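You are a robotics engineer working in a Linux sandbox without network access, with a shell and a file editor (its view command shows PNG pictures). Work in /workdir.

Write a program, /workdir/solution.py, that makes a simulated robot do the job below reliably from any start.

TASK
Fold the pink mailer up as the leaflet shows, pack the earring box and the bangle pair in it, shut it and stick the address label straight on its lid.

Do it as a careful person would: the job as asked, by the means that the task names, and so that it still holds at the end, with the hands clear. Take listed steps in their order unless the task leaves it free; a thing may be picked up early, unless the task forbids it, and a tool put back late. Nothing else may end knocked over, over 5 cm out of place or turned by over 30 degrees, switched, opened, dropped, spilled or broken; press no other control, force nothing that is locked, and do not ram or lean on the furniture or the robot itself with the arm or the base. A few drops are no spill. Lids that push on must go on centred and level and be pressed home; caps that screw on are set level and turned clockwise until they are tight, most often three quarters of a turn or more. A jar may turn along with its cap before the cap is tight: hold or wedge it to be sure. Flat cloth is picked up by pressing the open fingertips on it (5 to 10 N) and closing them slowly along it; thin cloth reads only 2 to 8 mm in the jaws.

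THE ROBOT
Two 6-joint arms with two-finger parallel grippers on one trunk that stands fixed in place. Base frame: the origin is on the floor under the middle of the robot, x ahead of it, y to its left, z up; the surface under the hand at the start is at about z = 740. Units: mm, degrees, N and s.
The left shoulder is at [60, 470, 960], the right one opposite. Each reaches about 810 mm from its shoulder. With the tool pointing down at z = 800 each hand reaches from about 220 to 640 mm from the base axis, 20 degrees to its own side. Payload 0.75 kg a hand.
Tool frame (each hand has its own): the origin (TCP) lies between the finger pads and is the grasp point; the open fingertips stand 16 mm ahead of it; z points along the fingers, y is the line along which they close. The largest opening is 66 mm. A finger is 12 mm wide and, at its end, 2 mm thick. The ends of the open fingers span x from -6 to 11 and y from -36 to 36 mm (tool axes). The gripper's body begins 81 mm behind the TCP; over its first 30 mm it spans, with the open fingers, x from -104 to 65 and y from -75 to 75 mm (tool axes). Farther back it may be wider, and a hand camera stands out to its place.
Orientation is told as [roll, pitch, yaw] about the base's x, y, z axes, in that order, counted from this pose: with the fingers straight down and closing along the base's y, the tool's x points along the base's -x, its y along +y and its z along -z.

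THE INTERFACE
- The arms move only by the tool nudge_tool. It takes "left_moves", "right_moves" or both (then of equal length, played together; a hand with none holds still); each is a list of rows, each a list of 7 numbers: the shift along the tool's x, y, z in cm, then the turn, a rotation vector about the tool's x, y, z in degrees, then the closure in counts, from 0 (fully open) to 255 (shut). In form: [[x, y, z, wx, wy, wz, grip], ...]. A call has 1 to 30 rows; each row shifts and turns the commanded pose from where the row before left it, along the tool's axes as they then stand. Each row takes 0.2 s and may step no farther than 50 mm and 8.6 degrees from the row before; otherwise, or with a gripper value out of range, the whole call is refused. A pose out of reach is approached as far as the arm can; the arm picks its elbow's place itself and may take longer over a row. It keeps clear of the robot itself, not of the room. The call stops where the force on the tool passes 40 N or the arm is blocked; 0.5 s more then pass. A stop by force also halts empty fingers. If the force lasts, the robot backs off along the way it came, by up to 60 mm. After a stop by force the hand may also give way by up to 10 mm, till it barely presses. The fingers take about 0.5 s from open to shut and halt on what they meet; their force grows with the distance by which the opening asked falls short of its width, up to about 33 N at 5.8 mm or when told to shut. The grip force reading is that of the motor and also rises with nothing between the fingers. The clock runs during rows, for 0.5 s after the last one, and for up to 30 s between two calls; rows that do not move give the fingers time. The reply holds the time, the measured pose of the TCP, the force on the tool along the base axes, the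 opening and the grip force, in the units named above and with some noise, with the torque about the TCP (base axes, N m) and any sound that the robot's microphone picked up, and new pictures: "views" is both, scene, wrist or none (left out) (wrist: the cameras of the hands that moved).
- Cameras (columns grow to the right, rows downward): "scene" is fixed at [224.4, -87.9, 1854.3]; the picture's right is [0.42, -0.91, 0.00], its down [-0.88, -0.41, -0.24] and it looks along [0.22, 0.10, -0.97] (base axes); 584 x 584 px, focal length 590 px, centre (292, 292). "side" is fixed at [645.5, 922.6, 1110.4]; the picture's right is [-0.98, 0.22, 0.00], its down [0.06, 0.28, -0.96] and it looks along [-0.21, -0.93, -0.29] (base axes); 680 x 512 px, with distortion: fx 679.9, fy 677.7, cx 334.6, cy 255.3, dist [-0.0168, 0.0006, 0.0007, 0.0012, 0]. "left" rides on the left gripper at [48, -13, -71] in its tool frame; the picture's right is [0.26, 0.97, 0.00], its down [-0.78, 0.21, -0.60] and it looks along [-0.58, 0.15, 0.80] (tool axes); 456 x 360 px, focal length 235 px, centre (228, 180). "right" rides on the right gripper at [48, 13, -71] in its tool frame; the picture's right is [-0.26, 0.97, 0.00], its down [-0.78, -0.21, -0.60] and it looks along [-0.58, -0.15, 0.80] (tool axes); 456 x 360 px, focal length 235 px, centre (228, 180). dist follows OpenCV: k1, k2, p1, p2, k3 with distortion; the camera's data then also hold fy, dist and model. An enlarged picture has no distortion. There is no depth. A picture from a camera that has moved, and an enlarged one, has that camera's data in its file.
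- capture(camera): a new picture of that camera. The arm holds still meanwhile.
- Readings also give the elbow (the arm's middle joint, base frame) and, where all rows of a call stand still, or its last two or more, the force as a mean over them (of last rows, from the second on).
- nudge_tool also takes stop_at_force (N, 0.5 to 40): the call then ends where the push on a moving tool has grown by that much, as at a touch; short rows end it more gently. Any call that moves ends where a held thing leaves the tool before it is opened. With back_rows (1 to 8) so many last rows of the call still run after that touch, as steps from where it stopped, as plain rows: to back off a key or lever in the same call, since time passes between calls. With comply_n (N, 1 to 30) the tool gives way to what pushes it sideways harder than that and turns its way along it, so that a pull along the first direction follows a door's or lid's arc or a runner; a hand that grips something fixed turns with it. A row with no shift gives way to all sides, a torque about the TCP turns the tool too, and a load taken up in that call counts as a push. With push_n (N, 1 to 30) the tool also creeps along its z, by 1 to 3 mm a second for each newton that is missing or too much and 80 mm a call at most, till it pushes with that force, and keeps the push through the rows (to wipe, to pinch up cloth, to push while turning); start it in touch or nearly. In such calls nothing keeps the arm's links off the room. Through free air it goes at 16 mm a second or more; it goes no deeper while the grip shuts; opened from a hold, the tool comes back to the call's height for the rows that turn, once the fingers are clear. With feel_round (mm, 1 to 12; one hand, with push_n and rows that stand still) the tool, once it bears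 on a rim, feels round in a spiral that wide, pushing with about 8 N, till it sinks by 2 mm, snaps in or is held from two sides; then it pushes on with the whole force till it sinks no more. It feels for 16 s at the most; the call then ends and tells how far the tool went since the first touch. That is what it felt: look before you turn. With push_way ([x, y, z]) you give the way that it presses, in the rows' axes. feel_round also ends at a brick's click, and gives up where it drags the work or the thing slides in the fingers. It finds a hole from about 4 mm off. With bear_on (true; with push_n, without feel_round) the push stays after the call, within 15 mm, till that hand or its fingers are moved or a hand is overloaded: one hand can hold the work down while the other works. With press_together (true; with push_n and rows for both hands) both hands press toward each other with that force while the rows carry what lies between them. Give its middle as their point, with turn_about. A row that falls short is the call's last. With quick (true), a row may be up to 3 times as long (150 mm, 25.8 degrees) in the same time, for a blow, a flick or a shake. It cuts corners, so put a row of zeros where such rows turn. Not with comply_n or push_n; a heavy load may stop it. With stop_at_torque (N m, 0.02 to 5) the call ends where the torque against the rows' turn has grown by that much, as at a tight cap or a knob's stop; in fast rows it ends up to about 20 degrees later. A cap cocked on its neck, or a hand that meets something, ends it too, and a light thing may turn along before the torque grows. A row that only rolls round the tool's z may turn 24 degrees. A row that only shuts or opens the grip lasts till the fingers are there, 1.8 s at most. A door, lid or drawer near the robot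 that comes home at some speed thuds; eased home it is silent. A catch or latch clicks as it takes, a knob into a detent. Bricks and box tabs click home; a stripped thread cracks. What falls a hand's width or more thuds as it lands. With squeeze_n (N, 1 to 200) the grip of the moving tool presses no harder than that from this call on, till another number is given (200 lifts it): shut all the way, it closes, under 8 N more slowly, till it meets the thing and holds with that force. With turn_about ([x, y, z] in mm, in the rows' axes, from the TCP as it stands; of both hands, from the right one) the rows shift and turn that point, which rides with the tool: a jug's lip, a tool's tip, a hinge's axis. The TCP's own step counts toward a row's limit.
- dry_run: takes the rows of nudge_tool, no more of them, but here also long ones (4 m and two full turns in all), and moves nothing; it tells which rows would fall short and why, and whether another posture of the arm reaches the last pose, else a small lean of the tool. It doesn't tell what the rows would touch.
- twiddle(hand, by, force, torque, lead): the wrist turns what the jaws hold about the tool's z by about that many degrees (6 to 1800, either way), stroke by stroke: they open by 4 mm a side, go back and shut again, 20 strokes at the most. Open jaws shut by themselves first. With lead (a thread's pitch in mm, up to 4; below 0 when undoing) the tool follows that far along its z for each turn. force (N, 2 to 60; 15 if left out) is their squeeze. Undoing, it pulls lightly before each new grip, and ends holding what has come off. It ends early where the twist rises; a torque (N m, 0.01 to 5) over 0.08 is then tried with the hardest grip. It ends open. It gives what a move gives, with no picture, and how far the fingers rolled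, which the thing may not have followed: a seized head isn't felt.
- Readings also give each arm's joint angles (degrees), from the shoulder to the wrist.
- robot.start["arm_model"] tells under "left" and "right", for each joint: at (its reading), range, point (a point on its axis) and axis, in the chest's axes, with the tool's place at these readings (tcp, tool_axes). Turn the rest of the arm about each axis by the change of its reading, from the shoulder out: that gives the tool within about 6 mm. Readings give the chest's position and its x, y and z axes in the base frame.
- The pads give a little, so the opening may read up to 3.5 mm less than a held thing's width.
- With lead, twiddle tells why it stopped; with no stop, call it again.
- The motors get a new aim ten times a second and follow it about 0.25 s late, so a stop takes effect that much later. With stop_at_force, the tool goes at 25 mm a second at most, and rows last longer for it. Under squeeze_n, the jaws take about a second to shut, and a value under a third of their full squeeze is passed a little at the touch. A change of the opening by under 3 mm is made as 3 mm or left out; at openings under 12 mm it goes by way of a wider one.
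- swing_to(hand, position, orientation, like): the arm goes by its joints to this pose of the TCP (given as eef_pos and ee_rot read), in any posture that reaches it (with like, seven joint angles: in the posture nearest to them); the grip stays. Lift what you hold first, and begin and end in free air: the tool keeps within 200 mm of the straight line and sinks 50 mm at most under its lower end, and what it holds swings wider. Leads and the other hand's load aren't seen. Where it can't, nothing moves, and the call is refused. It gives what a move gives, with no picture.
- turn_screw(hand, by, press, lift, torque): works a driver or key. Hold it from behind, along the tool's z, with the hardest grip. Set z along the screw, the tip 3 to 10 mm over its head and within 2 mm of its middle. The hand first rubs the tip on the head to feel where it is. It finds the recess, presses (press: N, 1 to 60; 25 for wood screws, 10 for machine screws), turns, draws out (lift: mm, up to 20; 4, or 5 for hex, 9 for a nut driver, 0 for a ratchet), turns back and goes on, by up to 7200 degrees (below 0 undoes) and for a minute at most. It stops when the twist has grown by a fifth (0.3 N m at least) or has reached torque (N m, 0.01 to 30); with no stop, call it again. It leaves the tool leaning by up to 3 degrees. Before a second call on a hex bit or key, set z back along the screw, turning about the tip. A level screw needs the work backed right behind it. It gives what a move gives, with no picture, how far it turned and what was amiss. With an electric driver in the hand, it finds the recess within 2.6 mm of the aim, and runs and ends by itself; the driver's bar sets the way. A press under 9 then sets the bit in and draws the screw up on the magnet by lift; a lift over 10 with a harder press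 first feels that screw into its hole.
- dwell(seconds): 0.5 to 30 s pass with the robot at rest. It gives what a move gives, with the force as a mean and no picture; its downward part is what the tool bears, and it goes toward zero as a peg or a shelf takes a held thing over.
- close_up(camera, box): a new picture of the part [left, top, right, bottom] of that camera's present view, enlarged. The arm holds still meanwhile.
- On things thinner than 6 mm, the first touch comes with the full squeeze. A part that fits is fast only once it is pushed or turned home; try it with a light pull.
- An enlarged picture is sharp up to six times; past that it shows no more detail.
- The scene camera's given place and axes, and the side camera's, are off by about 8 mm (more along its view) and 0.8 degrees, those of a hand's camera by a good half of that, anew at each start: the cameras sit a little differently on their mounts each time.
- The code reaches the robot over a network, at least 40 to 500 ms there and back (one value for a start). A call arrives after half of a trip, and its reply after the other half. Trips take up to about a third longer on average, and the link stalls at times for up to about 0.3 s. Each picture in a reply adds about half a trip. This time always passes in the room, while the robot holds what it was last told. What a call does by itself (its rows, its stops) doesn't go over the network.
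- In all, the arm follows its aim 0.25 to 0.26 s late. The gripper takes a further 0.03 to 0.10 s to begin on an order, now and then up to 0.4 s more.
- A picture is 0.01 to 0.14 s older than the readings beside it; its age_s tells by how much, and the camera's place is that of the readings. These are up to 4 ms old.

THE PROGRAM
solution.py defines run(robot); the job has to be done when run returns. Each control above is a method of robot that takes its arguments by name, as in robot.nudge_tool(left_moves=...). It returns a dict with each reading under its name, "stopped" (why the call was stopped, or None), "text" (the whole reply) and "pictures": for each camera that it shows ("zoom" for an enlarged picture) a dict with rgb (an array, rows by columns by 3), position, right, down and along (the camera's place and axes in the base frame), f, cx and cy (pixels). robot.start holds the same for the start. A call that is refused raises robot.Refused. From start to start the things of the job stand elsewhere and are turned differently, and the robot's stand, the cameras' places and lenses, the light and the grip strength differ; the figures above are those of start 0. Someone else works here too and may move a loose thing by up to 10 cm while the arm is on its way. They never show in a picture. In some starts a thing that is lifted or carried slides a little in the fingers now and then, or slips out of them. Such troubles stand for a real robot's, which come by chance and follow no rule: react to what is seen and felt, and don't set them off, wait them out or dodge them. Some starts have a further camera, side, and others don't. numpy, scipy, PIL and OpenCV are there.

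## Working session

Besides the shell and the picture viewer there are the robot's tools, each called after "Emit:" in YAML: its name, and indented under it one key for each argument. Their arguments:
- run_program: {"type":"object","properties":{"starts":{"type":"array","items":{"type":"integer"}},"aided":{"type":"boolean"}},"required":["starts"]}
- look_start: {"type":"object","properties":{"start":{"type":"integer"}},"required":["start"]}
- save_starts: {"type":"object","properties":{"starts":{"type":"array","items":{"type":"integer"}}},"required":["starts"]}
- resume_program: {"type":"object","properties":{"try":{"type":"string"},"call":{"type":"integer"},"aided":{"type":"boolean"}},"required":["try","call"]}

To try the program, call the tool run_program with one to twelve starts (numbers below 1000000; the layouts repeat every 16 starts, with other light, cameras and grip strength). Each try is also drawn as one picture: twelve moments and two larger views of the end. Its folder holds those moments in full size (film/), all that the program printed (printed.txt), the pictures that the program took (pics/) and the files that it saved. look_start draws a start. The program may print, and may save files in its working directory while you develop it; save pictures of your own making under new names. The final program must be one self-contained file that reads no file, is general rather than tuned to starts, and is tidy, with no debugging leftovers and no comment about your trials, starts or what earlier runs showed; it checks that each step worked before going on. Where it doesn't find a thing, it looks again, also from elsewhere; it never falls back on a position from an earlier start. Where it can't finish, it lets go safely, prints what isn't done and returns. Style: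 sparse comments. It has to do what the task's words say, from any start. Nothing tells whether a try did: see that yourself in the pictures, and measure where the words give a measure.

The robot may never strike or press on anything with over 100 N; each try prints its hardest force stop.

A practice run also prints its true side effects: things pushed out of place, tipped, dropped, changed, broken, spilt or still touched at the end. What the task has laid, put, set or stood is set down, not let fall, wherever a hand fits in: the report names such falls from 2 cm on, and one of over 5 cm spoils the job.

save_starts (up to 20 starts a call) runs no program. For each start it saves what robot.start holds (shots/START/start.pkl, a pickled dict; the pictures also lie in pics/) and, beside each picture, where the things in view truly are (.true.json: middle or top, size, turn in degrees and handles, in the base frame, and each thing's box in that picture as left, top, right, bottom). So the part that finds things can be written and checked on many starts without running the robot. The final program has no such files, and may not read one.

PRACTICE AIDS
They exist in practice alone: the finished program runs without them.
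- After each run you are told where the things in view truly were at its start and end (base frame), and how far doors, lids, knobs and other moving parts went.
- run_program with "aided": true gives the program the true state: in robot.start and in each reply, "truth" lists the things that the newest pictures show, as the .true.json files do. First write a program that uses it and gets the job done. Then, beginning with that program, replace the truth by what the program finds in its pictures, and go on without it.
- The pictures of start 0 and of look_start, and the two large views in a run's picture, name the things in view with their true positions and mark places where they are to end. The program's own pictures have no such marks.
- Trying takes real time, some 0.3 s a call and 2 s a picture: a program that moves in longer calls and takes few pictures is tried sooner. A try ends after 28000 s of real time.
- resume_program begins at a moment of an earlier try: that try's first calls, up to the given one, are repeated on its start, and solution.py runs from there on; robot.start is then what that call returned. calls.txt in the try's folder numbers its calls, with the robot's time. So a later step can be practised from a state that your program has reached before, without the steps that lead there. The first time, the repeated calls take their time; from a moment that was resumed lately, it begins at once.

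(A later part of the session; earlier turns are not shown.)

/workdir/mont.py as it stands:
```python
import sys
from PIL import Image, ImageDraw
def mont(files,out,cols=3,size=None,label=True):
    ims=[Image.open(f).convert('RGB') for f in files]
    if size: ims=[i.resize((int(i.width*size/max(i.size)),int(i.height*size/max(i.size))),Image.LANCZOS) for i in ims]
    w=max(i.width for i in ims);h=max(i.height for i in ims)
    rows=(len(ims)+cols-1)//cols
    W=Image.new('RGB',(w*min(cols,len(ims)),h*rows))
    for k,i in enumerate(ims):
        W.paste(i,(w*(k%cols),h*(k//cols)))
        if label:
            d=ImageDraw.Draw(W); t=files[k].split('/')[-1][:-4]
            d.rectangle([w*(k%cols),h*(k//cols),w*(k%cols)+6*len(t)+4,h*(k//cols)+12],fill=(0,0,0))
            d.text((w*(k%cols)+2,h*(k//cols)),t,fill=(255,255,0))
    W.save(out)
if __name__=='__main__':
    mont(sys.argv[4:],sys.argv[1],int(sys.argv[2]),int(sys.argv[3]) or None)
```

```bash
cd /workdir && cat src/c_job.py dev.py build.py show.sh
```

```text
# ---------------------------------------------------------------- the job

class Job:
    def __init__(self, rig):
        self.rig = rig
        self.left, self.right = rig.arms
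        self.mailer = None

    def pose(self, point, z, x, gap=0.0):
        """A pose told in the mailer's own axes."""
        return Pose(self.mailer.at(point), self.mailer.R @ axes(z, x), gap)

    def parked(self, arm, gap=OPEN):
        return Pose(np.array([330.0, 400 * arm.side, 960]), DOWN, gap)

    def survey(self):
        """Find the blank, and calibrate the arms and cameras on it."""
        rig = self.rig
        for arm in rig.arms:
            rig.swing(arm, self.parked(arm))
        scene = rig.overview()
        self.mailer = find_blank(scene)
        if self.mailer is None:
            raise Trouble("the flat mailer is not to be seen")
        sights = []
        for arm in rig.arms:
            s = arm.side
            for roll, pitch, yaw, height in [(0, 0, 0, 160), (30, 0, 60, 130), (0, 0, 60, 150), (0, -25, 0, 140),
                                             (0, 0, -60, 150), (30, 0, -30, 130), (40, 0, 0, 110)]:
                R = Rotation.from_euler("xyz", [-s * roll, pitch, -s * yaw], degrees=True).as_matrix() @ DOWN
                gaze = R @ arm.mount[0][:, 2]
                p = self.mailer.at([0, 25, height]) - 0.45 * height * (gaze / -gaze[2] + Z)
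                try:
                    rig.move({arm: Pose(p, R, OPEN)}, step=25, by_joints=True)
                except Trouble:
                    continue
                camera, count = locate_hand_camera(rig.look(arm), self.mailer)
                if count > 60:
                    sights.append((arm, arm.q, camera))
            rig.move({arm: self.parked(arm)}, step=25, by_joints=True)
        self.sights = sights
        self.mailer = calibrate(rig.arms, self.mailer, sights)
        rig.scene = locate_camera(scene, self.mailer, (16, 12, 8, 5, 3, 2), (8, 0.8))[0]


# ================= development layer
import pickle, io, base64, zlib, sys, traceback, time
np.set_printoptions(precision=1, suppress=True, linewidth=200)
LOG = []
NCALL = [0]
TRUTH = {}
SEEN = {}
_call = Rig.call


def _logged(self, name, **k):
    NCALL[0] += 1
    try:
        r = _call(self, name, **k)
    except Exception as e:
        LOG.append(dict(n=NCALL[0], name=name, refused=str(e)))
        raise
    e = dict(n=NCALL[0], name=name, args=k, reply={a: b for a, b in r.items() if a != 'pictures'},
             here={a.name: tuple(a.here) for a in self.arms}, goal={a.name: tuple(a.goal) for a in self.arms},
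             q={a.name: a.q.copy() for a in self.arms}, qc={a.name: a.solve(*a.aim, a.q) for a in self.arms}, cams={})
    for c, pic in (r.get('pictures') or {}).items():
        cam = Camera.of(pic)
        if c in ('left', 'right'):
            cam = getattr(self, c).camera(pic)
        elif c == 'scene' or k.get('camera') == 'scene':
            cam = cam._replace(R=self.scene.R, p=self.scene.p)
        e['cams'][c] = tuple(cam._replace(rgb=None))
    tr = r.get('truth')
    if tr and r.get('pictures'):
        for t in (tr['things'] if isinstance(tr, dict) else tr):
            TRUTH[t['name']] = dict(t, n=NCALL[0])
    LOG.append(e)
    return r


Rig.call = _logged
SHORT = {'front wall': 'F', 'back wall': 'B', 'lid': 'lid', 'tuck flap': 'tuck'}
for _s in ('left', 'right'):
    for _a, _b in [('outer wall', 'o'), ('wall top', 't'), ('inner wall', 'i'), ('front ear', 'fe'), ('back ear', 'be'), ('lid wing', 'w')]:
        SHORT[f'{_s} {_a}'] = _s[0].upper() + _b


def note(*a):
    with open('notes.txt', 'a') as f:
        print(f'{NCALL[0]}', ' '.join(' '.join(map(str, a)).replace('[ ', '[').split(' ')).replace('  ', ' ').replace('  ', ' '), file=f)


def arms_note(job, tag=''):
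    out = []
    for a in job.rig.arms:
        if job.mailer is not None and norm(job.mailer.own(a.here.p)) < 330 and norm(a.here.p - SEEN.get(a.name, 0)) + abs(a.width - SEEN.get(a.name + 'w', 0)) > 0.7:
            SEEN[a.name], SEEN[a.name + 'w'] = a.here.p, a.width
            out.append(f'{a.name[0].upper()} {job.mailer.own(a.here.p)} miss {a.miss @ job.mailer.R} w {a.width} F {np.round(a.force @ job.mailer.R).astype(int)}')
    snd = [l for l in LOG[-1].get('reply', {}).get('text', '').split('\n') if l and not l.startswith(('left_', 'right_', 'chest', 't:')) and 'joints allow' not in l] if LOG else ''
    note(tag, ' | '.join(out), snd or '')


def peek(job, tag='', cams=('side',)):
    n0 = NCALL[0]
    arms_note(job, tag)
    for c in cams:
        if c == 'side':
            cam = Camera.of(job.side_pic)
            px = cam.project(job.mailer.at([0, 20, 50]))
            h = 170 * cam.f / norm(cam.p - job.mailer.at([0, 0, 0]))
            x0, y0 = np.clip(px[0] - 1.2 * h, 0, 680 - 2.4 * h), np.clip(px[1] - .9 * h, 0, 512 - 1.8 * h)
            job.rig.call('close_up', camera='side', box=[int(x0), int(y0), int(x0 + 2.4 * h), int(y0 + 1.8 * h)])
        elif not isinstance(c, str):
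            job.rig.overview(job.mailer.at(c))
        elif c == 'scene':
            job.rig.overview(job.mailer.at([[-220, -120, 0], [220, -120, 0], [-150, 200, 0], [150, 200, 0]]))
        else:
            job.rig.call('capture', camera=c)
    s = ' '.join(f"{SHORT.get(k[12:], k[12:])}={v['now']:.0f}" for k, v in sorted(TRUTH.items()) if v['n'] > n0 and 'now' in v and abs(v['now']) >= 1)
    m = TRUTH.get('pink mailer')
    note('   truth:', s, '|', m and m['n'] > n0 and f"{job.mailer.own(m['centre'])} {wrap(m['yaw'] - job.mailer.yaw):.0f} {m.get('tilt')}")


class _P(pickle.Pickler):
    def persistent_id(self, o):
        if isinstance(o, type) and globals().get(o.__name__) is o and o.__module__ == Job.__module__:
            return 'c:' + o.__name__
        if o is ROBOT[0]:
            return 'robot'
        if isinstance(o, np.ndarray) and o.ndim == 3 and o.dtype == np.uint8 and o.size > 1e5:
            return 'img:%d,%d,%d' % o.shape


class _U(pickle.Unpickler):
    def persistent_load(self, i):
        if i == 'robot':
            return ROBOT[0]
        if i.startswith('img:'):
            return np.zeros([int(v) for v in i[4:].split(',')], np.uint8)
        return globals()[i[2:]]


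ROBOT = [None]


def checkpoint(job, name):
    b = io.BytesIO()
    job.rig.heard = ''
    _P(b).dump((NCALL[0], job))
    open(f'state_{name}.pkl', 'wb').write(b.getvalue())
    open('states.txt', 'a').write(f'{name} {NCALL[0]}\n')


def run(robot):
    ROBOT[0] = robot
    try:
        if STATE:
            NCALL[0], job = _U(io.BytesIO(zlib.decompress(base64.b64decode(STATE)))).load()
        else:
            job = Job(Rig(robot))
            job.side_pic = robot.start['pictures'].get('side')
        try:
            experiment(job)
        finally:
            checkpoint(job, 'end')
    except Exception:
        note(traceback.format_exc())
        print(traceback.format_exc()[-600:])
    finally:
        pickle.dump(LOG, open('log.pkl', 'wb'))


def _hexa(a, b, step=9):
    """surface points of the solid between two rectangles (x0,x1,y0,y1,z)"""
    a, b = np.array(a, float), np.array(b, float); out = []
    n = int(abs(a[4] - b[4]) / step) + 2
    for k, t in enumerate(np.linspace(0, 1, n)):
        x0, x1, y0, y1, z = a + t * (b - a)
        xs, ys = np.linspace(x0, x1, int(abs(x1 - x0) / step) + 2), np.linspace(y0, y1, int(abs(y1 - y0) / step) + 2)
        out += [(x, y, z) for i, x in enumerate(xs) for j, y in enumerate(ys) if k in (0, n - 1) or i in (0, len(xs) - 1) or j in (0, len(ys) - 1)]
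    return np.array(out)


_FINGER = np.vstack([_hexa((-1.5, 8.5, 0, 2.4, 16), (-28, 22, 4.5, 27, -43), 5), _hexa((-28, 22, 4.5, 27, -43), (-20, 20, 5, 27, -81))])
_BODY = {s: dict(rail=_hexa((-38, 38, -75, 75, -81), (-38, 38, -75, 75, -112)), body=_hexa((-35, 35, -40, 40, -112), (-30, 30, -30, 30, -225), 14),
                 d405=np.vstack([_hexa((-108, -66, -22, 22, -81), (-116, -70, -22, 22, -130)), _hexa((-66, -30, -15, 15, -105), (-66, -30, -15, 15, -150))]),
                 cam=_hexa((42, 65, -13 * s - 12, -13 * s + 12, -64), (42, 65, -13 * s - 12, -13 * s + 12, -92))) for s in (1, -1)}


def hand_parts(arm, pose):
    f = _FINGER + [0, pose.gap / 2, 0]
    parts = dict(_BODY[arm.side], fingers=np.vstack([f, f * [1, -1, 1]]))
    return {k: (v - TIP) @ pose.R.T + pose.p for k, v in parts.items()}


def clearance(job, poses):
    from scipy.spatial import cKDTree
    P = {a: hand_parts(a, p) for a, p in poses.items()}
    out = {}
    for a, parts in P.items():
        body = np.vstack([v for k, v in parts.items() if k != 'fingers'])
        out['table ' + a.name] = body[:, 2].min() - TABLE
        out['plate ' + a.name] = np.maximum(body[:, 0] - 178, body[:, 2] - 834).min()
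    A, B = [np.vstack(list(p.values())) for p in P.values()]
    out['hands'] = cKDTree(A).query(B)[0].min()
    return out


_play = Rig.play


def _checked(self, tracks, **k):
    worst = {}
    n = max(map(len, tracks.values()))
    for i in list(range(0, n, 3)) + [n - 1]:
        poses = {a: a.pose_at(*tracks[a][min(i, len(tracks[a]) - 1)]) if a in tracks and norm(a.miss) < 5 else a.here for a in self.arms}
        for key, v in clearance(None, poses).items():
            worst[key] = min(worst.get(key, 1e9), v)
    bad = {k: round(v) for k, v in worst.items() if v < (20 if k == 'hands' else 8)}
    if bad:
        note('  TIGHT', bad)
    return _play(self, tracks, **k)


if 'CHECK' in globals():
    Rig.play = _checked
"""build.py EXPERIMENT.py [RUN_DIR STATE] | build.py final"""
import sys,glob,base64,zlib
src=''.join(open(f).read() for f in sorted(glob.glob('src/[a-y]_*.py')))
if sys.argv[1]=='final':
    out=src+open('src/z_main.py').read()
else:
    st=''
    if len(sys.argv)>2:
        st=base64.b64encode(zlib.compress(open(f'runs/{sys.argv[2]}/state_{sys.argv[3]}.pkl','rb').read())).decode()
        print([l.strip() for l in open(f'runs/{sys.argv[2]}/states.txt') if l.split()[0]==sys.argv[3]])
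    out=src+'\nCHECK=1\n'+open('dev.py').read()+f'\nSTATE="{st}"\n'+open(sys.argv[1]).read()
compile(out,'solution.py','exec')
open('solution.py','w').write(out)
#!/bin/bash
# show.sh RUN [COLS SIZE PATTERN]
cut -c1-260 runs/$1/notes.txt | sed 's/\["right joints allow[^"]*"\]//; s/\["left joints allow[^"]*"\]//; s/np.float64//; s/array//'
N=$(python3 -c "
import pickle
print(sum(len(e.get('cams',{})) for e in pickle.load(open('runs/$1/log.pkl','rb'))))")
python3 mont.py a.png ${2:-3} ${3:-500} $(ls runs/$1/pics/*.png | grep -v /000_ | sort -V | tail -n $N | grep -E "${4:-.}")
```

```bash
cd /workdir && cat x/h.py; for f in x/e17.py x/e18.py x/e19.py; do echo "#### $f"; cat $f; done; ls x
```

```text
def finger(job, point, z, x, gap, toward):
    P = job.pose(point, z, x, gap)
    y = P.R[:, 1] * np.sign(P.R[:, 1] @ job.mailer.R @ np.array(toward, float))
    return shifted(P, -y * gap / 2)
def tilt(e, az):
    return np.array([cosd(e) * cosd(az), cosd(e) * sind(az), -sind(e)])
def refind_flat(job, arm):
    cam = job.rig.look(arm); m = job.mailer
    seen, n = locate_hand_camera(cam, m)
    dR = cam.R @ seen.R.T; p = dR @ (m.at([0, 0, 0]) - seen.p) + cam.p
    job.mailer = Mailer(p[0], p[1], m.yaw + turn_of(dR)[2]); note('refound', n, m.own(p), turn_of(dR))
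def hold(job, arm, x, y, z_dir, x_dir, force=16, above=60):
    P = lambda z: job.pose([x, y, z], z_dir, x_dir, 0)
    job.rig.move({arm: P(above)}, step=25, by_joints=True)
    job.rig.move({arm: P(9)}, step=12); job.rig.settle(arm)
    job.rig.move({arm: [P(3), arm.pressing(P(3), -force * Z)]}, step=3)
def pry(job, arm, crease, out, r, x_dir, angles=(10, 18, 26, 36, 46), e=75, N=6, P=20):
    """crease: own point on the table under the crease; out: own unit way from the crease to the edge"""
    crease, out = np.array(crease, float), np.array(out, float); rig = job.rig
    z = -out * cosd(e) - Z * sind(e)
    f = lambda d, h: finger(job, crease + out * d + Z * h, z, x_dir, 66, out)
    pr = lambda a, N, T: arm.pressing(f(r * cosd(a), r * sind(a) + .3), job.mailer.R @ (-(out * cosd(a) + Z * sind(a)) * N + (Z * cosd(a) - out * sind(a)) * T))
    rig.move({arm: f(r + 6, 50)}, step=25, by_joints=True)
    rig.move({arm: f(r + 6, 6)}, step=12); rig.settle(arm)
    rig.move({arm: [f(r + 5, 0), pr(0, N, -1), pr(0, N, -P)]}, step=3); arms_note(job, 'seated')
    rig.move({arm: [pr(a, N, min(a / 6, 2)) for a in angles]}, step=3)
def ear_pose(job, s, end, th, zt, gap, r=30, d=8, xs=1):
    c = np.array([0, end * cosd(th), sind(th)])
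    u = -unit(zt - (zt @ c) * c)
    p = np.array([80 * s, 51.5 * end, 1.45]) + r * c + d * u
    return job.pose(p, zt, -end * xs * c, gap)
def drag(job, goal, px=75, e=58, force=4):
    rig = job.rig; m = job.mailer
    py = np.clip(370 - (m.x + goal.x) / 2, -20, 90)
    def tips(M, z, f=0):
        out = {}
        for a in rig.arms:
            P = Pose(M.at([-a.side * px, py, z]), axes(tilt(e, -90 * a.side), -X), 0)
            out[a] = a.pressing(P, -f * Z) if f else P
        return out
    rig.move(tips(m, 60), step=25, by_joints=True)
    rig.move(tips(m, 8), step=12); rig.settle(*rig.arms, within=1.5)
    rig.move(tips(m, 3, force), step=3); arms_note(job, 'down')
    way = [tips(Mailer(m.x + t * (goal.x - m.x), m.y + t * (goal.y - m.y), m.yaw + t * (goal.yaw - m.yaw)), 3, force) for t in (.25, .5, .75, 1)]
    rig.move({a: [w[a] for w in way] for a in rig.arms}, step=8); job.mailer = goal; arms_note(job, 'dragged')
    rig.move({a: shifted(a.here, 25 * Z) for a in rig.arms}, step=8)
def tipnote(job, arm, crease, out, tag):
    h = arm.here; y = h.R[:, 1] * np.sign(h.R[:, 1] @ job.mailer.R @ out); d = job.mailer.own(h.p + y * h.gap / 2) - crease
    note(tag, f'r {np.hypot(d @ out, d[2]):.1f} ang {atand(d[2], d @ out):.0f} z {d[2]:.1f} side {d @ np.cross(Z, out):.1f} F', np.round(arm.force @ job.mailer.R).astype(int))
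def ear_grip(job,s,end,th,beta,psi,gap,r=32,d=14,back=0):
    c=np.array([0,end*cosd(th),sind(th)]); n=np.array([0,-end*sind(th),cosd(th)]); u=s*X*cosd(beta)+n*sind(beta)
    b=u*cosd(psi)+c*sind(psi)
    return job.pose(np.array([80*s,51.5*end,1.45])+r*c+d*u+back*b,-b,-c,gap)
def lift_edge(job, arm, crease, out, r, xd, e=80, N=7, top=48):
    """pry a flat panel's edge up, let it spring back"""
    rig = job.rig; crease, out = np.array(crease, float), np.array(out, float); z = -out * cosd(e) - Z * sind(e)
    f = lambda d, h: finger(job, crease + out * d + Z * h, z, xd, 66, out)
    def pr(a, N, T, d=r): return arm.pressing(f(d * cosd(a), d * sind(a) + .3), job.mailer.R @ (-(out * cosd(a) + Z * sind(a)) * N + (Z * cosd(a) - out * sind(a)) * T))
    tn = lambda t: tipnote(job, arm, crease, out, t)
    rig.move({arm: f(r + 5, 50)}, step=25, by_joints=True)
    rig.move({arm: f(r + 5, 6)}, step=12); rig.settle(arm)
    rig.move({arm: [f(r + 5, 0), pr(0, 0, -6, r + 5), pr(0, N + 3, -6)]}, step=3); tn('slid')
    rig.move({arm: [pr(a, N, min(a / 6, 2.5)) for a in np.linspace(0, top, 6)[1:]]}, step=3); tn('pried')
    return f
def front_grip(job,s,th,gap,e=47,r=32,d=14,back=0):
    c=np.array([0,-cosd(th),sind(th)]); b=np.array([s*cosd(e),0,sind(e)]); u=unit(b-c*(b@c))
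    return job.pose(np.array([80*s,-51.5,1.45])+r*c+d*u+back*b,-b,c,gap)
def ear_push(job,s,end,beta,e,az,r=36,z=14,off=0):
    u=np.array([s*cosd(beta),-end*sind(beta),0]); n=np.array([s*sind(beta),end*cosd(beta),0])
    zt=np.array([-s*cosd(e)*cosd(az),cosd(e)*sind(az),-sind(e)]); R=axes(zt,Y)
    return job.pose(np.array([80*s,51.5*end,z])+r*u+(off+1.45+5*abs(n@R[:,0])+2.4*abs(n@R[:,1]))*n,zt,Y,0)
def fold_ear(job,arm,end,top=142,e=47,az=0,look=()):
    s=-arm.side; rig=job.rig
    ep=lambda b,**k: ear_push(job,s,end,b,e,az*min(1,max(b,0)/110),**k)
    start=ep(-12,off=16)
    rig.move({arm:shifted(start,-55*start.R[:,2])},step=25,by_joints=True)
    rig.move({arm:start},step=14)
    rig.move({arm:[ep(b) for b in np.linspace(5,top,8)]},step=7)
    rig.call('dwell',seconds=3); peek(job,f'ear {end} pushed',look)
    rig.move({arm:[ep(b) for b in np.linspace(top,75,5)[1:]]+[shifted(ep(75),-55*ep(75).R[:,2])]},step=12); peek(job,'free',look)
def retruth(job, dy):
    m = TRUTH['pink mailer']; yaw = m['yaw']
    job.mailer = Mailer(m['centre'][0] - dy[0], m['centre'][1] - dy[1], job.mailer.yaw)
def uu(a): return np.array([cosd(a), sind(a)])
def side_point(al, th, r, off=1.45):
    return np.array([83.3, 1.45]) + 62.9 * uu(al) + 7 * uu(al + th / 2) + r * uu(al + th) + off * uu(al + th - 90)
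def side_pose(job, s, tip, e, gap, y=-22, thick=2.4, lean=0):
    mid = tip - (gap / 2 + thick) * uu(e + 90)
    z = np.array([-s * cosd(e), 0, -sind(e)]) * cosd(lean) + Y * sind(lean)
    return job.pose([s * mid[0], y, mid[1]], z, Y, gap)
def side_way(job, s, r=36, **k):
    W = []
    for al, th in [(0, 25), (0, 45), (4, 65), (15, 80)]:
        W.append((al, th, side_pose(job, s, side_point(al, th, 60) - (60 - r) * uu(97), 70, 0, **k)))
    for al, th, e, gap in [(35, 80, 70, 0), (55, 80, 70, 15), (72, 80, 68, 45), (85, 85, 66, 58)]:
        W.append((al, th, side_pose(job, s, side_point(al, th, r), e, gap, **k)))
    for th, e in [(95, 66), (112, 68), (130, 72), (148, 77), (165, 80)]:
        tip = side_point(90, th, r); gap = (85.5 - tip[0]) / sind(e)
        W.append((90, th, side_pose(job, s, tip, e, gap, thick=0, **k)))
    return W
def wall_grip(job, arm, gap, x=35, e=62, up=0, z=42):
    s = -arm.side
    return job.pose([s * x, -51.5, z + up], [-s * cosd(e), 0, -sind(e)], -s * X, gap)
def side_point(al, th, r, off=1.45):
    top = max(min(th / 4, 12), th - 90)
    return np.array([83.3, 1.45]) + 62.9 * uu(al) + 7 * uu(al + top) + r * uu(al + th) + off * uu(al + th - 90)
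def pad_pose(job, s, tip, e, gap, y=-22):
    mid = tip + gap / 2 * uu(e + 90)
    return job.pose([s * mid[0], y, mid[1]], [-s * cosd(e), 0, -sind(e)], Y, gap)
def hold_wall(job, arm):
    rig = job.rig
    rig.move({arm: wall_grip(job, arm, 44, up=70)}, step=25, by_joints=True)
    rig.move({arm: wall_grip(job, arm, 44)}, step=12); rig.settle(arm)
    rig.move({arm: wall_grip(job, arm, 0)}, step=5, rest=2)
    rig.move({arm: arm.pressing(wall_grip(job, arm, 0), -10 * Z)}, step=5)
def roll_way(job, s, r=36):
    W = []
    for al, th in [(30, 20), (50, 25), (70, 27)]:
        W.append((al, th, side_pose(job, s, side_point(al, th, 60) - (60 - r) * uu(97), 70, 0)))
    for al, th, e, gap in [(88, 35, 70, 0), (90, 55, 70, 0), (90, 75, 68, 25), (88, 88, 66, 58)]:
        W.append((al, th, side_pose(job, s, side_point(al, th, r), e, gap)))
    for th, e in [(98, 66), (112, 68), (130, 72), (148, 77), (165, 80)]:
        tip = side_point(90, th, r); gap = (85.5 - tip[0]) / sind(e)
        W.append((90, th, side_pose(job, s, tip, e, gap, thick=0)))
    return W
def roll_way(job, s, r=38):
    W = []
    for al, th in [(30, 20), (50, 25), (70, 27)]:
        W.append((al, th, side_pose(job, s, side_point(al, th, 60) - (60 - r) * uu(97), 70, 66)))
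    for al, th, e in [(88, 35, 70), (90, 55, 69), (90, 75, 67)]:
        W.append((al, th, side_pose(job, s, side_point(al, th, r), e, 66)))
    for th, e, o in [(92, 66, 5), (112, 68, 0), (130, 72, 0), (148, 77, 0), (165, 80, 0)]:
        tip = side_point(90, th, r); gap = (85.5 + o - tip[0]) / sind(e)
        W.append((90, th, side_pose(job, s, tip, e, gap, thick=0)))
    return W
#### x/e17.py
def experiment(job):
    rig=job.rig; L,R=job.left,job.right; s=1
    box=[[0,-60,0],[220,60,0],[80,0,120]]
    rig.move({L:shifted(L.here,90*Z)},step=12); hold_wall(job,L)
    edge=lambda th,gap: pad_pose(job,s,side_point(0,th,60)-22*uu(70),70,gap)
    rig.move({R:[shifted(R.here,45*Z),shifted(edge(24,30),job.mailer.R@[12,0,45]),shifted(edge(24,30),job.mailer.R@[10,0,2])]},step=12); peek(job,'behind',(box,))
    rig.move({R:[edge(t,30) for t in (24,40,55,70)]},step=7)
    grip=lambda al,e,gap=2.9: pad_pose(job,s,side_point(al,e-al,38),e,gap)._replace(gap=0 if gap<3 else gap)
    rig.move({R:grip(0,70)},step=4,rest=2); peek(job,'pinched',(box,))
    for al in (20,40,60,75):
        rig.move({R:[grip(a,70+a/7.5) for a in (al-10,al)]},step=7); peek(job,al,(box,))
    P=grip(60,78)
    rig.move({R:[P,P._replace(gap=30),shifted(P._replace(gap=30),job.mailer.R@[25,0,45])]},step=9); peek(job,'free',(box,))
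    checkpoint(job,'raised')
    W=roll_way(job,s); P=W[0][2]
    rig.move({R:[shifted(P,job.mailer.R@[20,0,70]),shifted(P,job.mailer.R@[14,0,0])]},step=14)
    for al,th,P in W:
        rig.move({R:P},step=6); peek(job,(al,th),('right',))
    checkpoint(job,'rolled')
    rig.move({R:job.pose([80.5,-22,30],tilt(80,180),Y,0)},step=4,rest=3); peek(job,'squeezed',('right',))
    rig.move({R:[job.pose([80.5,-22,30],tilt(80,180),Y,30),job.pose([95,-22,110],tilt(80,180),Y,30),job.pose([200,-22,130],tilt(80,180),Y,30)]},step=12); peek(job,'end',(box,))
#### x/e18.py
def experiment(job):
    rig=job.rig; L,R=job.left,job.right; s=1
    m=job.mailer; job.mailer=Mailer(*m.at([0.5,-4,0])[:2],m.yaw-1.5)
    box=[[0,-60,0],[220,60,0],[80,0,120]]; wide=[[-90,-60,0],[120,120,0],[80,0,120]]
    T=lambda x,y,z=125: job.pose([x,y,z],tilt(55,180),Y,0)
    rig.move({R:[T(165,0,150),T(165,115),T(110,115)]},step=16); rig.move({R:T(110,48)},step=8); peek(job,'tap',(wide,))
    rig.move({R:[T(110,100),T(175,100)]},step=16); peek(job,'tapped',(wide,))
    W=roll_way(job,s); P=W[0][2]
    rig.move({R:[shifted(P,job.mailer.R@[14,0,80]),shifted(P,job.mailer.R@[14,0,0])]},step=14)
    rig.move({R:[w[2] for w in W[:3]]},step=8); peek(job,'up',('right',))
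    checkpoint(job,'up')
    for al,th,P in W[3:]:
        rig.move({R:P},step=6); peek(job,(al,th),('right',))
    checkpoint(job,'rolled')
    rig.move({R:job.pose([80.5,-22,30],tilt(80,180),Y,0)},step=4,rest=3); peek(job,'squeezed',('right',))
    rig.move({R:[job.pose([80.5,-22,30],tilt(80,180),Y,30),job.pose([95,-22,110],tilt(80,180),Y,30),job.pose([200,-22,130],tilt(80,180),Y,30)]},step=12); peek(job,'end',(box,))
#### x/e19.py
def experiment(job):
    rig=job.rig; L,R=job.left,job.right; s=1
    m=job.mailer; job.mailer=Mailer(*m.at([0.5,-4,0])[:2],m.yaw-1.5)
    box=[[0,-60,0],[220,60,0],[80,0,120]]; wide=[[-90,-60,0],[120,120,0],[80,0,120]]
    W=roll_way(job,s); P=W[0][2]
    rig.move({R:[shifted(P,job.mailer.R@[14,0,80]),shifted(P,job.mailer.R@[14,0,0])]},step=14)
    rig.move({R:[w[2] for w in W[:3]]},step=8); peek(job,'up',('right',))
    checkpoint(job,'up')
    for al,th,P in W[3:]:
        rig.move({R:P},step=6); peek(job,(al,th),('right',))
    checkpoint(job,'rolled')
    rig.move({R:job.pose([80.5,-22,30],tilt(80,180),Y,0)},step=4,rest=3); peek(job,'squeezed',('right',))
    rig.move({R:[job.pose([80.5,-22,30],tilt(80,180),Y,30),job.pose([95,-22,110],tilt(80,180),Y,30),job.pose([200,-22,130],tilt(80,180),Y,30)]},step=12); peek(job,'end',(box,))
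_.py
e1.py
e10.py
e11.py
e12.py
e13.py
e14.py
e15.py
e16.py
e17.py
e18.py
e19.py
e2.py
e3.py
e4.py
e5.py
e6.py
e7.py
e8.py
e9.py
h.py
```

```bash
cd /workdir && cat off.py geo.py lay.py; for f in x/e10.py x/e11.py x/e12.py x/e13.py x/e14.py x/e15.py x/e16.py; do echo "#### $f"; cat $f; done
```

```text
import glob,json
exec(''.join(open(f).read() for f in sorted(glob.glob('/workdir/src/[a-y]_*.py')))+open('/workdir/dev.py').read())
from PIL import Image
def state(run,name='end'):
    ROBOT[0]=object()
    return _U(open(f'/workdir/runs/{run}/state_{name}.pkl','rb')).load()[1]
def log(run): return pickle.load(open(f'/workdir/runs/{run}/log.pkl','rb'))
def shots(run):
    """(log entry, camera name, Camera with rgb) for the pictures that the program took"""
    L=log(run); files=sorted(f for f in glob.glob(f'/workdir/runs/{run}/pics/*.png') if '/000_' not in f)
    out=[(e,c,Camera(*v)) for e in L if 'cams' in e for c,v in e['cams'].items()]
    files=files[len(files)-len(out):]
    return [(e,c,cam._replace(rgb=np.array(Image.open(f).convert('RGB')))) for (e,c,cam),f in zip(out,files)]
def save(name,rgb): Image.fromarray(np.uint8(np.clip(np.nan_to_num(rgb),0,255))).save(name)
KEY={'front wall':'front','back wall':'back','lid':'lid','tuck flap':'tuck'}
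for _n,_s in (('left',-1),('right',1)):
    for _a,_b in [('outer wall','outer'),('wall top','top'),('inner wall','inner'),('front ear','front ear'),('back ear','back ear'),('lid wing','wing')]: KEY[f'{_n} {_a}']=(_b,_s)
def true_folds(e): return {KEY[t['name'][12:]]:t['now'] for t in e['reply'].get('truth') or [] if t['name'][12:] in KEY and 'now' in t}
def true_thing(e,name): return next((t for t in e['reply'].get('truth') or [] if t['name']==name),None)
def nm(k): return {'front':'F','back':'B'}.get(k,k) if isinstance(k,str) else ('R' if k[1]>0 else 'L')+''.join(w[0] for w in k[0].split())
def draw(cam,m,fit=(),k=1):
    im=cv2.resize(cam.rgb,None,fx=k,fy=k); sh=m.showing(cam.p); px=cam.project(m.edges(cam.p)[0])*k
    for i in np.flatnonzero(sh): cv2.circle(im,tuple(np.int32((px[i]-.5)*8)),10,(0,255,0) if i in fit else (0,0,255),-1,cv2.LINE_AA,3)
    return im
def tile(ims,cols,size=None,name='a.png'):
    if size: ims=[cv2.resize(i,None,fx=size/max(i.shape),fy=size/max(i.shape),interpolation=cv2.INTER_AREA) for i in ims]
    h=max(i.shape[0] for i in ims); w=max(i.shape[1] for i in ims); W=np.zeros((h*((len(ims)-1)//cols+1),w*cols,3),np.uint8)
    for n,i in enumerate(ims): W[h*(n//cols):h*(n//cols)+i.shape[0],w*(n%cols):w*(n%cols)+i.shape[1]]=i
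    save(name,W)
from off import *
from off import _hexa
exec(open('/workdir/x/h.py').read())
from scipy.ndimage import distance_transform_edt as edt
import itertools
_S=pickle.load(open('/workdir/shots/3/start.pkl','rb'))
class _R: start=_S
def nominal(x=360,y=0,yaw=-90):
    j=Job(Rig(_R())); j.mailer=Mailer(x,y,yaw); return j
FIELD={}
for k,(_,_,_,o) in PANELS.items():
    c=np.zeros((700,800),np.uint8); cv2.fillPoly(c,[np.int32(np.round((o+[400,270])*16))],1,shift=4); FIELD[k]=edt(1-c)-edt(c)
F3=np.vstack([_hexa((-1.5, 8.5, 0, 2.4, 16), (-28, 22, 4.5, 27, -43), 3), _hexa((-28, 22, 4.5, 27, -43), (-20, 20, 5, 27, -81),4)])
def _fine(s):
    return dict(rail=_hexa((-38, 38, -75, 75, -81), (-38, 38, -75, 75, -112),5), body=_hexa((-35, 35, -40, 40, -112), (-30, 30, -30, 30, -225), 8),
      d405=np.vstack([_hexa((-108, -66, -22, 22, -81), (-116, -70, -22, 22, -130),5), _hexa((-66, -30, -15, 15, -105), (-66, -30, -15, 15, -150),5)]),
      cam=_hexa((42, 65, -13 * s - 12, -13 * s + 12, -64), (42, 65, -13 * s - 12, -13 * s + 12, -92),4))
B3={s:_fine(s) for s in (1,-1)}
def parts(arm,pose):
    f=F3+[0,pose.gap/2,0]; f=np.vstack([f,f*[1,-1,1]])
    P=dict(B3[arm.side],tip=f[f[:,2]>0],fing=f[f[:,2]<=0])
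    return {k:(v-TIP)@pose.R.T+pose.p for k,v in P.items()}
def gaps(job,arm,pose,folds={},skip=()):
    m=job.mailer; M=Mailer(m.x,m.y,m.yaw,folds); fr=dict(zip(PANELS,zip(*M.frames()))); out={}
    for part,v in parts(arm,pose).items():
        if part!='tip': out[part,'table']=v[:,2].min()-TABLE
        out[part,'plate']=np.maximum(v[:,0]-178,v[:,2]-834).min()
        for k in PANELS:
            R,p=fr[k]; u=(v-p)@R
            j=np.clip(np.round(u[:,0]+400).astype(int),0,799); i=np.clip(np.round(u[:,1]+270).astype(int),0,699)
            d2=FIELD[k][i,j]; dz=abs(u[:,2]-1.45)-1.45
            d=np.hypot(np.maximum(d2,0),np.maximum(dz,0)).min()
            near=(d2<0)&(dz<1.2)
            if near.any() and (u[d2<0,2].min()<0) and (u[d2<0,2].max()>2.9): d=d2[near].min()
            out[part,nm(k)]=d
    return {k:v for k,v in out.items() if k not in skip and k[0] not in skip and k[1] not in skip}
def rep(job,arm,pose,folds={},lim=10,skip=(),tag='',near=None):
    try:
        q=arm.solve(pose.p-pose.R@TIP,pose.R,arm.q_goal if near is None else near); arm.q_goal=q
    except Trouble: q=np.full(6,999)
    g=gaps(job,arm,pose,folds,skip)
    print(tag,np.round(q).astype(int),' '.join(f'{a}:{b}={v:.0f}' for (a,b),v in sorted(g.items(),key=lambda t:t[1]) if v<lim))
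from off import *
import collections
LAY={}
for s in range(16):
    T={}
    for f in glob.glob(f'shots/{s}/pics/*.true.json'):
        for t in json.load(open(f))['things']: T[t['name']]=t
    LAY[s]=T
if __name__=='__main__':
    print(collections.Counter(k for T in LAY.values() for k in T if not k.startswith('pink')))
    W=np.full((4*210,4*300,3),255,np.uint8)
    for s,T in LAY.items():
        ox,oy=(s%4)*300+150,(s//4)*210+205
        px=lambda P:np.int32([(ox-p[1]/4,oy-(p[0]-50)/3.6/1.11) for p in P])
        m=T['pink mailer']; M=Mailer(m['centre'][0],m['centre'][1],m['yaw'])
        for *_,o in PANELS.values(): cv2.polylines(W,[px(M.at(np.c_[o,0*o[:,0]]))],True,(230,60,150))
        for k,t in T.items():
            if 'size' in t and 'centre' in t and not k.startswith('pink'):
                B=Mailer(*t['centre'][:2],t['yaw']); a,b=t['size'][0]/2,t['size'][1]/2
                cv2.polylines(W,[px(B.at([[a,b,0],[-a,b,0],[-a,-b,0],[a,-b,0]]))],True,(0,0,0))
        cv2.line(W,tuple(px([(177,550)])[0]),tuple(px([(177,-550)])[0]),(0,0,255)); cv2.line(W,tuple(px([(177,0)])[0]),tuple(px([(700,0)])[0]),(200,200,200))
        cv2.putText(W,str(s),(ox-140,oy-180),0,.5,(0,0,0))
        print(s,*[f"{k[:7]} {T[k]['centre'][0]:.0f},{T[k]['centre'][1]:.0f},{T[k]['yaw']:.0f} |" for k in ('pink mailer','order board','earring box','bangle pair','address label') if k in T])
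    save('a.png',W)
#### x/e10.py
def experiment(job):
    rig=job.rig; L,R=job.left,job.right
    f=lambda a,r=36: job.pose([80+r*cosd(a)+3*sind(a),-78,1.5+r*sind(a)-3*cosd(a)],tilt(60,180),-Y,0)
    rig.move({R:[job.pose([150,-78,45],tilt(60,180),-Y,66),job.pose([140,-78,20],tilt(60,180),-Y,0),job.pose([135,-78,5],tilt(60,180),-Y,0),f(10,44),f(30)]},step=8)
    now=30
    for a,hold in ((90,0),(90,30),(90,60),(90,120)):
        rig.move({R:[f(b) for b in np.linspace(now,a,8)[1:]]},step=6); peek(job,f'to {a}',('right',))
        for _ in range(hold//30): rig.call('dwell',seconds=30)
        now=35
        rig.move({R:[f(b) for b in np.linspace(a,now,8)[1:]]},step=8); peek(job,f'rel after {hold}',('right',))
    g=lambda a,r=36: job.pose([80+r*cosd(a)-4*sind(a),-78,1.5+r*sind(a)+2*cosd(a)],tilt(85,180),-Y,0)
    rig.move({R:[f(30,60),f(60,70),g(90,70),g(110,70),g(110)]},step=8)
    now=110
    for a,hold in ((50,0),(25,0),(2,0),(2,30)):
        rig.move({R:[g(b,42) for b in np.linspace(now,a,8)[1:]]},step=6); peek(job,f'back to {a}',('right',))
        if hold: rig.call('dwell',seconds=hold)
        now=100
        rig.move({R:[g(b,42) for b in np.linspace(a,now,8)[1:]]},step=8); peek(job,f'rel after {hold}',('right',))
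#### x/e11.py
def experiment(job):
    rig=job.rig; L,R=job.left,job.right
    drag(job,Mailer(370,-10,-90))
    rig.move({R:job.pose([40,10,140],-Z,-Y,66),L:job.pose([-150,0,80],tilt(60,0),-Y,0)},step=25,by_joints=True); refind_flat(job,R)
    hold(job,L,-110,0,tilt(55,0),-Y,force=18); peek(job,'held',('scene',))
    checkpoint(job,'held')
    crease,out,r,e,N=np.array([40,-51.5,0.]),-Y,62.7,78,7
    z=-out*cosd(e)-Z*sind(e); xd=-X
    f=lambda d,h: finger(job,crease+out*d+Z*h,z,xd,66,out)
    def pr(a,N,T,d=r,s=0): return R.pressing(shifted(f(d*cosd(a),d*sind(a)+.3),s*job.mailer.R@z),job.mailer.R@(-(out*cosd(a)+Z*sind(a))*N+(Z*cosd(a)-out*sind(a))*T))
    tn=lambda t: tipnote(job,R,crease,out,t)
    rig.move({R:f(r+5,50)},step=25,by_joints=True)
    rig.move({R:f(r+5,6)},step=12); rig.settle(R)
    rig.move({R:[f(r+5,0),pr(0,0,-6,r+5)]},step=3); tn('down')
    rig.move({R:pr(0,N+3,-6)},step=3); tn('slid')
    for a in (12,25,40):
        rig.move({R:pr(a,N,min(a/6,2.5))},step=3); tn(a)
    peek(job,'',('right',))
    for a,s in ((55,4),(70,10)):
        rig.move({R:pr(a,3,2.5,r,s)},step=4); tn(a)
    peek(job,'',('right',))
    for a in (85,100,115,130,142):
        rig.move({R:pr(a,0,3,52)},step=5); tn(a)
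        if a in (100,142): peek(job,'',('right',))
    rig.call('dwell',seconds=4); tn('held')
    rig.move({R:[pr(a,0,0,52) for a in (125,105,85,70)]},step=8)
    rig.move({R:shifted(R.goal,60*Z)},step=15); peek(job,'free',('right','scene'))
#### x/e12.py
def experiment(job):
    rig=job.rig; L,R=job.left,job.right
    zt=tilt(45,180); f=lambda x,z,g: finger(job,[x,83.5,z],zt,-Y,g,X)
    rig.move({R:job.pose([130,83,110],zt,-Y,30)},step=25)
    rig.swing(R,job.pose([150,83,110],zt,-Y,30),np.array([30,20,90,-100,-40,140])); note(R.q)
    rig.move({R:[f(140,25,30),f(130,4,30)]},step=12); rig.settle(R); peek(job,'low',('right',))
    eg=lambda th,beta,psi,gap,**k: ear_grip(job,1,1,th,beta,psi,gap,**k)
    rig.move({R:[f(113,3,30),f(108,10,26),eg(0,45,0,12,d=32),eg(0,45,0,8,d=15)]},step=5); peek(job,'scooped',('right',))
    checkpoint(job,'scooped')
    rig.move({R:[eg(0,47,0,5),eg(15,42,10,5),eg(30,35,20,5),eg(45,25,30,5)]},step=7); peek(job,'45',('side',))
    rig.move({R:eg(45,25,30,0)},rest=2)
    rig.move({R:[eg(60,16,30,0),eg(75,8,30,0),eg(90,0,30,0)]},step=7); peek(job,'90',('side',))
    checkpoint(job,'up')
    rig.move({R:[eg(105,-8,30,0),eg(120,-15,30,0)]},step=7); peek(job,'120',('side',))
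    rig.move({R:[eg(130,-20,30,0),eg(140,-25,30,0)]},step=7); peek(job,'140',('side','scene'))
    rig.move({R:[eg(120,-15,30,0),eg(100,-5,30,0),eg(88,0,30,0)]},step=10)
    rig.move({R:[eg(88,0,30,16),eg(88,0,30,16,back=70)]},step=10); peek(job,'free',('side','right'))
#### x/e13.py
def experiment(job):
    rig=job.rig; L,R=job.left,job.right
    eg=lambda th,beta,psi,gap,**k: ear_grip(job,1,1,th,beta,psi,gap,**k)
    rig.move({R:eg(0,45,0,0),L:shifted(L.here,8*Z)},rest=2)
    hold(job,L,-165,0,tilt(60,0),-Y,force=12,above=12)
    rig.move({R:[eg(*k,0) for k in [(15,42,10),(30,35,20),(45,25,27),(60,16,30),(75,8,30),(90,0,30),(105,-8,30),(120,-15,30),(135,-24,27),(150,-33,22),(165,-42,15)]]},step=9)
    rig.call('dwell',seconds=3); peek(job,'165',('side','scene'))
    rig.move({R:[eg(*k,0) for k in [(150,-33,22),(135,-24,27),(120,-15,30),(105,-8,30),(92,0,30)]]},step=13)
    rig.move({R:[eg(92,0,30,16),eg(92,0,30,16,back=90)]},step=14); peek(job,'free',('side',))
    rig.swing(R,job.pose([160,-40,150],tilt(60,180),-Y,0),np.array([30,20,90,0,60,60]))
    rig.move({L:shifted(L.here,40*Z)},step=10)
    m=job.mailer; drag(job,Mailer(m.x+18,m.y-15,m.yaw),px=115)
    rig.move({R:job.pose([150,-30,120],tilt(60,180),-Y,66),L:job.pose([-150,-30,120],tilt(60,0),-Y,66)},step=25,by_joints=True); refind_flat(job,R);  peek(job,'moved',('scene','left'))
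    checkpoint(job,'moved')
    hold(job,L,-95,10,tilt(50,10),-Y,force=20)
    r=62.7; f=lift_edge(job,R,[25,-51.5,0],-Y,r,-X,e=84); peek(job,'pried',('right',))
    rig.move({R:[f(r*cosd(48)+10,r*sind(48)),f(r+8,30),f(r+6,3)]},step=6); peek(job,'down',('right',))
    checkpoint(job,'pried')
#### x/e14.py
def experiment(job):
    rig=job.rig; L,R=job.left,job.right
    hold(job,L,-145,0,tilt(60,0),-Y,force=18)
    r=46.9; f=lift_edge(job,R,[80,-78,0],X,r,-Y,e=75,N=6)
    rig.move({R:[f(r*cosd(48)+12,r*sind(48)),f(r+14,28)]},step=8)
    zt=tilt(47,180); f=lambda x,z,g: finger(job,[x,-83.5,z],zt,-Y,g,X)
    rig.move({R:[f(138,20,30),f(130,4,30)]},step=10); rig.settle(R); peek(job,'low',('right',))
    g=lambda th,gap,**k: front_grip(job,1,th,gap,**k)
    rig.move({R:[f(113,3,30),f(108,10,26),g(0,12,d=32),g(0,8,d=15)]},step=5)
    rig.move({R:g(0,0)},rest=2); arms_note(job,'pinched')
    checkpoint(job,'pinched')
    def pr(th):
        return R.pressing(g(th,0),job.mailer.R@np.array([0,sind(th),cosd(th)])*np.clip((th-100)/10,0,5))
    rig.move({R:[pr(t) for t in np.linspace(0,168,12)[1:]]},step=10)
    rig.call('dwell',seconds=3); peek(job,'168',('scene',))
    rig.move({R:[g(t,0) for t in np.linspace(168,92,6)[1:]]},step=14)
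    rig.move({R:[g(92,16),g(92,16,back=90)]},step=14); peek(job,'free',('scene',))
    checkpoint(job,'walls')
    fold_ear(job,R,1,az=25,look=('scene',)); fold_ear(job,R,-1,look=('scene',))
    peek(job,'end',('right',))
#### x/e15.py
def experiment(job):
    rig=job.rig; L,R=job.left,job.right
    m=job.mailer; job.mailer=Mailer(*m.at([-2.5,4.5,0])[:2],m.yaw)
    hold(job,R,125,0,tilt(62,180),-Y,force=18)
    rig.move({L:shifted(L.here,60*Z)},step=12)
    s=-1
    for end,az,box in ((1,25,[[-100,40,30],[-20,70,30]]),(-1,0,[[-100,-40,30],[-20,-70,30]])):
        ep=lambda b,**k: ear_push(job,s,end,b,50,az*min(1,max(b,0)/110),**k)
        start=ep(-12,off=10)
        rig.move({L:shifted(start,-55*start.R[:,2])},step=25,by_joints=True)
        rig.move({L:start},step=14); peek(job,'start',(box,))
        now=0
        for b in (45,90,120,140,158):
            rig.move({L:[ep(v) for v in np.linspace(now,b,4)[1:]]},step=7); now=b; peek(job,b,(box,))
        rig.call('dwell',seconds=4); peek(job,'held',(box,))
        rig.move({L:[ep(b) for b in np.linspace(now,80,5)[1:]]},step=12); peek(job,'back',(box,))
        rig.move({L:shifted(ep(80),-55*ep(80).R[:,2])},step=12)
    peek(job,'end',('scene','left'))
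#### x/e16.py
def experiment(job):
    rig=job.rig; L,R=job.left,job.right
    m=job.mailer; job.mailer=Mailer(*m.at([-2.5,4.5,0])[:2],m.yaw); note(m.x,m.y,m.yaw,R.q)
    s=1; rig.move({R:job.pose([200,-60,130],tilt(60,180),-Y,66)},step=25,by_joints=True); rig.swing(R,job.pose([230,-30,130],tilt(70,180),Y,66),np.array([38,26,123,-138,-23,2]))
    r=62; f=lift_edge(job,R,[150,-22,0],X,r,Y,e=75,N=6,top=60); peek(job,'pried',('left',))
    rig.move({R:[f(r*cosd(60)+14,r*sind(60)-4),f(r+10,45),f(r+16,55)]},step=9); peek(job,'free',('left',))
    W=side_way(job,s)
    P=W[0][2]
    rig.move({R:[shifted(P,job.mailer.R@[14,0,55]),shifted(P,job.mailer.R@[12,0,2])]},step=10); peek(job,'behind',('left',))
    checkpoint(job,'behind')
    for al,th,P in W:
        rig.move({R:P},step=6); peek(job,(al,th),('left',))
    checkpoint(job,'rolled')
    rig.move({R:job.pose([80.5,-22,30],tilt(80,180),Y,0)},step=4,rest=3); peek(job,'squeezed',('left','right','scene'))
    rig.move({R:[job.pose([80.5,-22,30],tilt(80,180),Y,30),job.pose([80.5,-22,110],tilt(80,180),Y,30)]},step=10); peek(job,'end',('left','scene'))
```

View /workdir/start0/pics/000_scene.png

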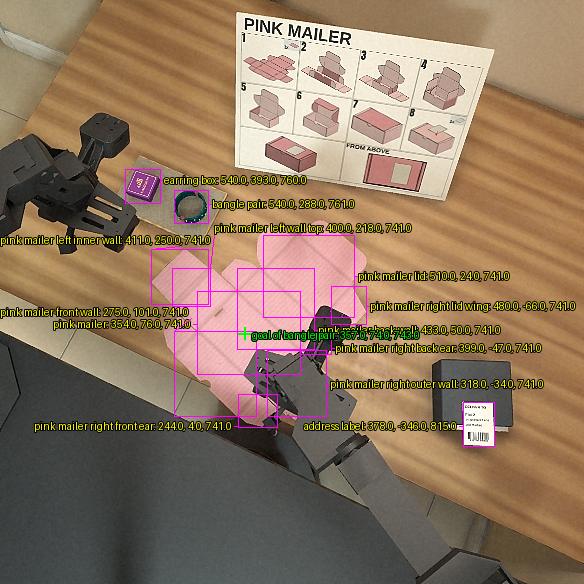

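View /workdir/start0/pics/000_side.png

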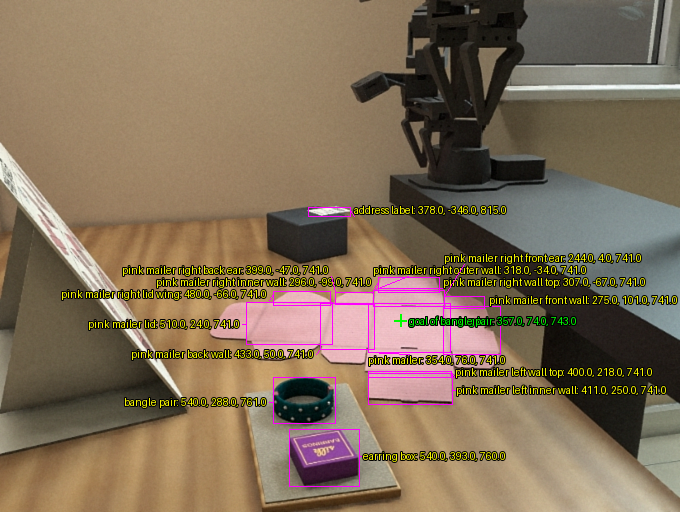

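```bash
cd /workdir && python3 lay.py; cat runs/031/notes.txt | cut -c1-220 | tail -40; cat runs/031/states.txt
```

```text
Counter({'earring box': 16, 'bangle pair': 16, 'address label': 16, 'order board': 8})
0 pink ma 354,76,-108 | earring 540,393,6 | bangle  540,288,0 | address 378,-346,-68 |
1 pink ma 290,32,-78 | order b 326,406,-36 | earring 358,451,-30 | bangle  297,365,-36 | address 396,-325,-67 |
2 pink ma 357,43,-62 | order b 463,369,132 | earring 422,333,138 | bangle  500,403,132 | address 389,-361,-53 |
3 pink ma 362,34,-92 | order b 540,351,-55 | earring 585,383,-49 | bangle  499,322,-55 | address 447,-332,-85 |
4 pink ma 250,-43,-66 | earring 342,339,7 | bangle  344,234,1 | address 310,-379,-73 |
5 pink ma 293,-3,-112 | earring 311,377,159 | bangle  360,470,153 | address 336,-276,-105 |
6 pink ma 260,-38,-106 | earring 307,321,67 | bangle  399,270,61 | address 345,-370,-74 |
7 pink ma 265,-50,-118 | earring 413,357,-4 | bangle  395,253,-10 | address 379,-374,-70 |
8 pink ma 308,-62,-73 | earring 494,299,-101 | bangle  394,329,-107 | address 365,-367,-56 |
9 pink ma 270,81,-93 | order b 421,367,-38 | earring 455,411,-32 | bangle  390,328,-38 | address 372,-315,-104 |
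10 pink ma 293,7,-88 | order b 408,320,112 | earring 357,300,118 | bangle  454,339,112 | address 402,-362,-100 |
11 pink ma 358,52,-80 | earring 325,413,73 | bangle  422,371,67 | address 362,-293,-72 |
12 pink ma 327,-100,-82 | order b 444,275,94 | earring 389,270,100 | bangle  494,279,94 | address 332,-434,-100 |
13 pink ma 260,-5,-116 | order b 399,383,-133 | earring 439,345,-127 | bangle  363,417,-133 | address 345,-315,-96 |
14 pink ma 236,-1,-97 | earring 434,373,-133 | bangle  365,452,-139 | address 398,-256,-89 |
15 pink ma 382,-136,-109 | order b 431,205,-121 | earring 479,177,-115 | bangle  388,230,-121 | address 429,-462,-115 |cat: runs/031/notes.txt: No such file or directory
cat: runs/031/states.txt: No such file or directory
```

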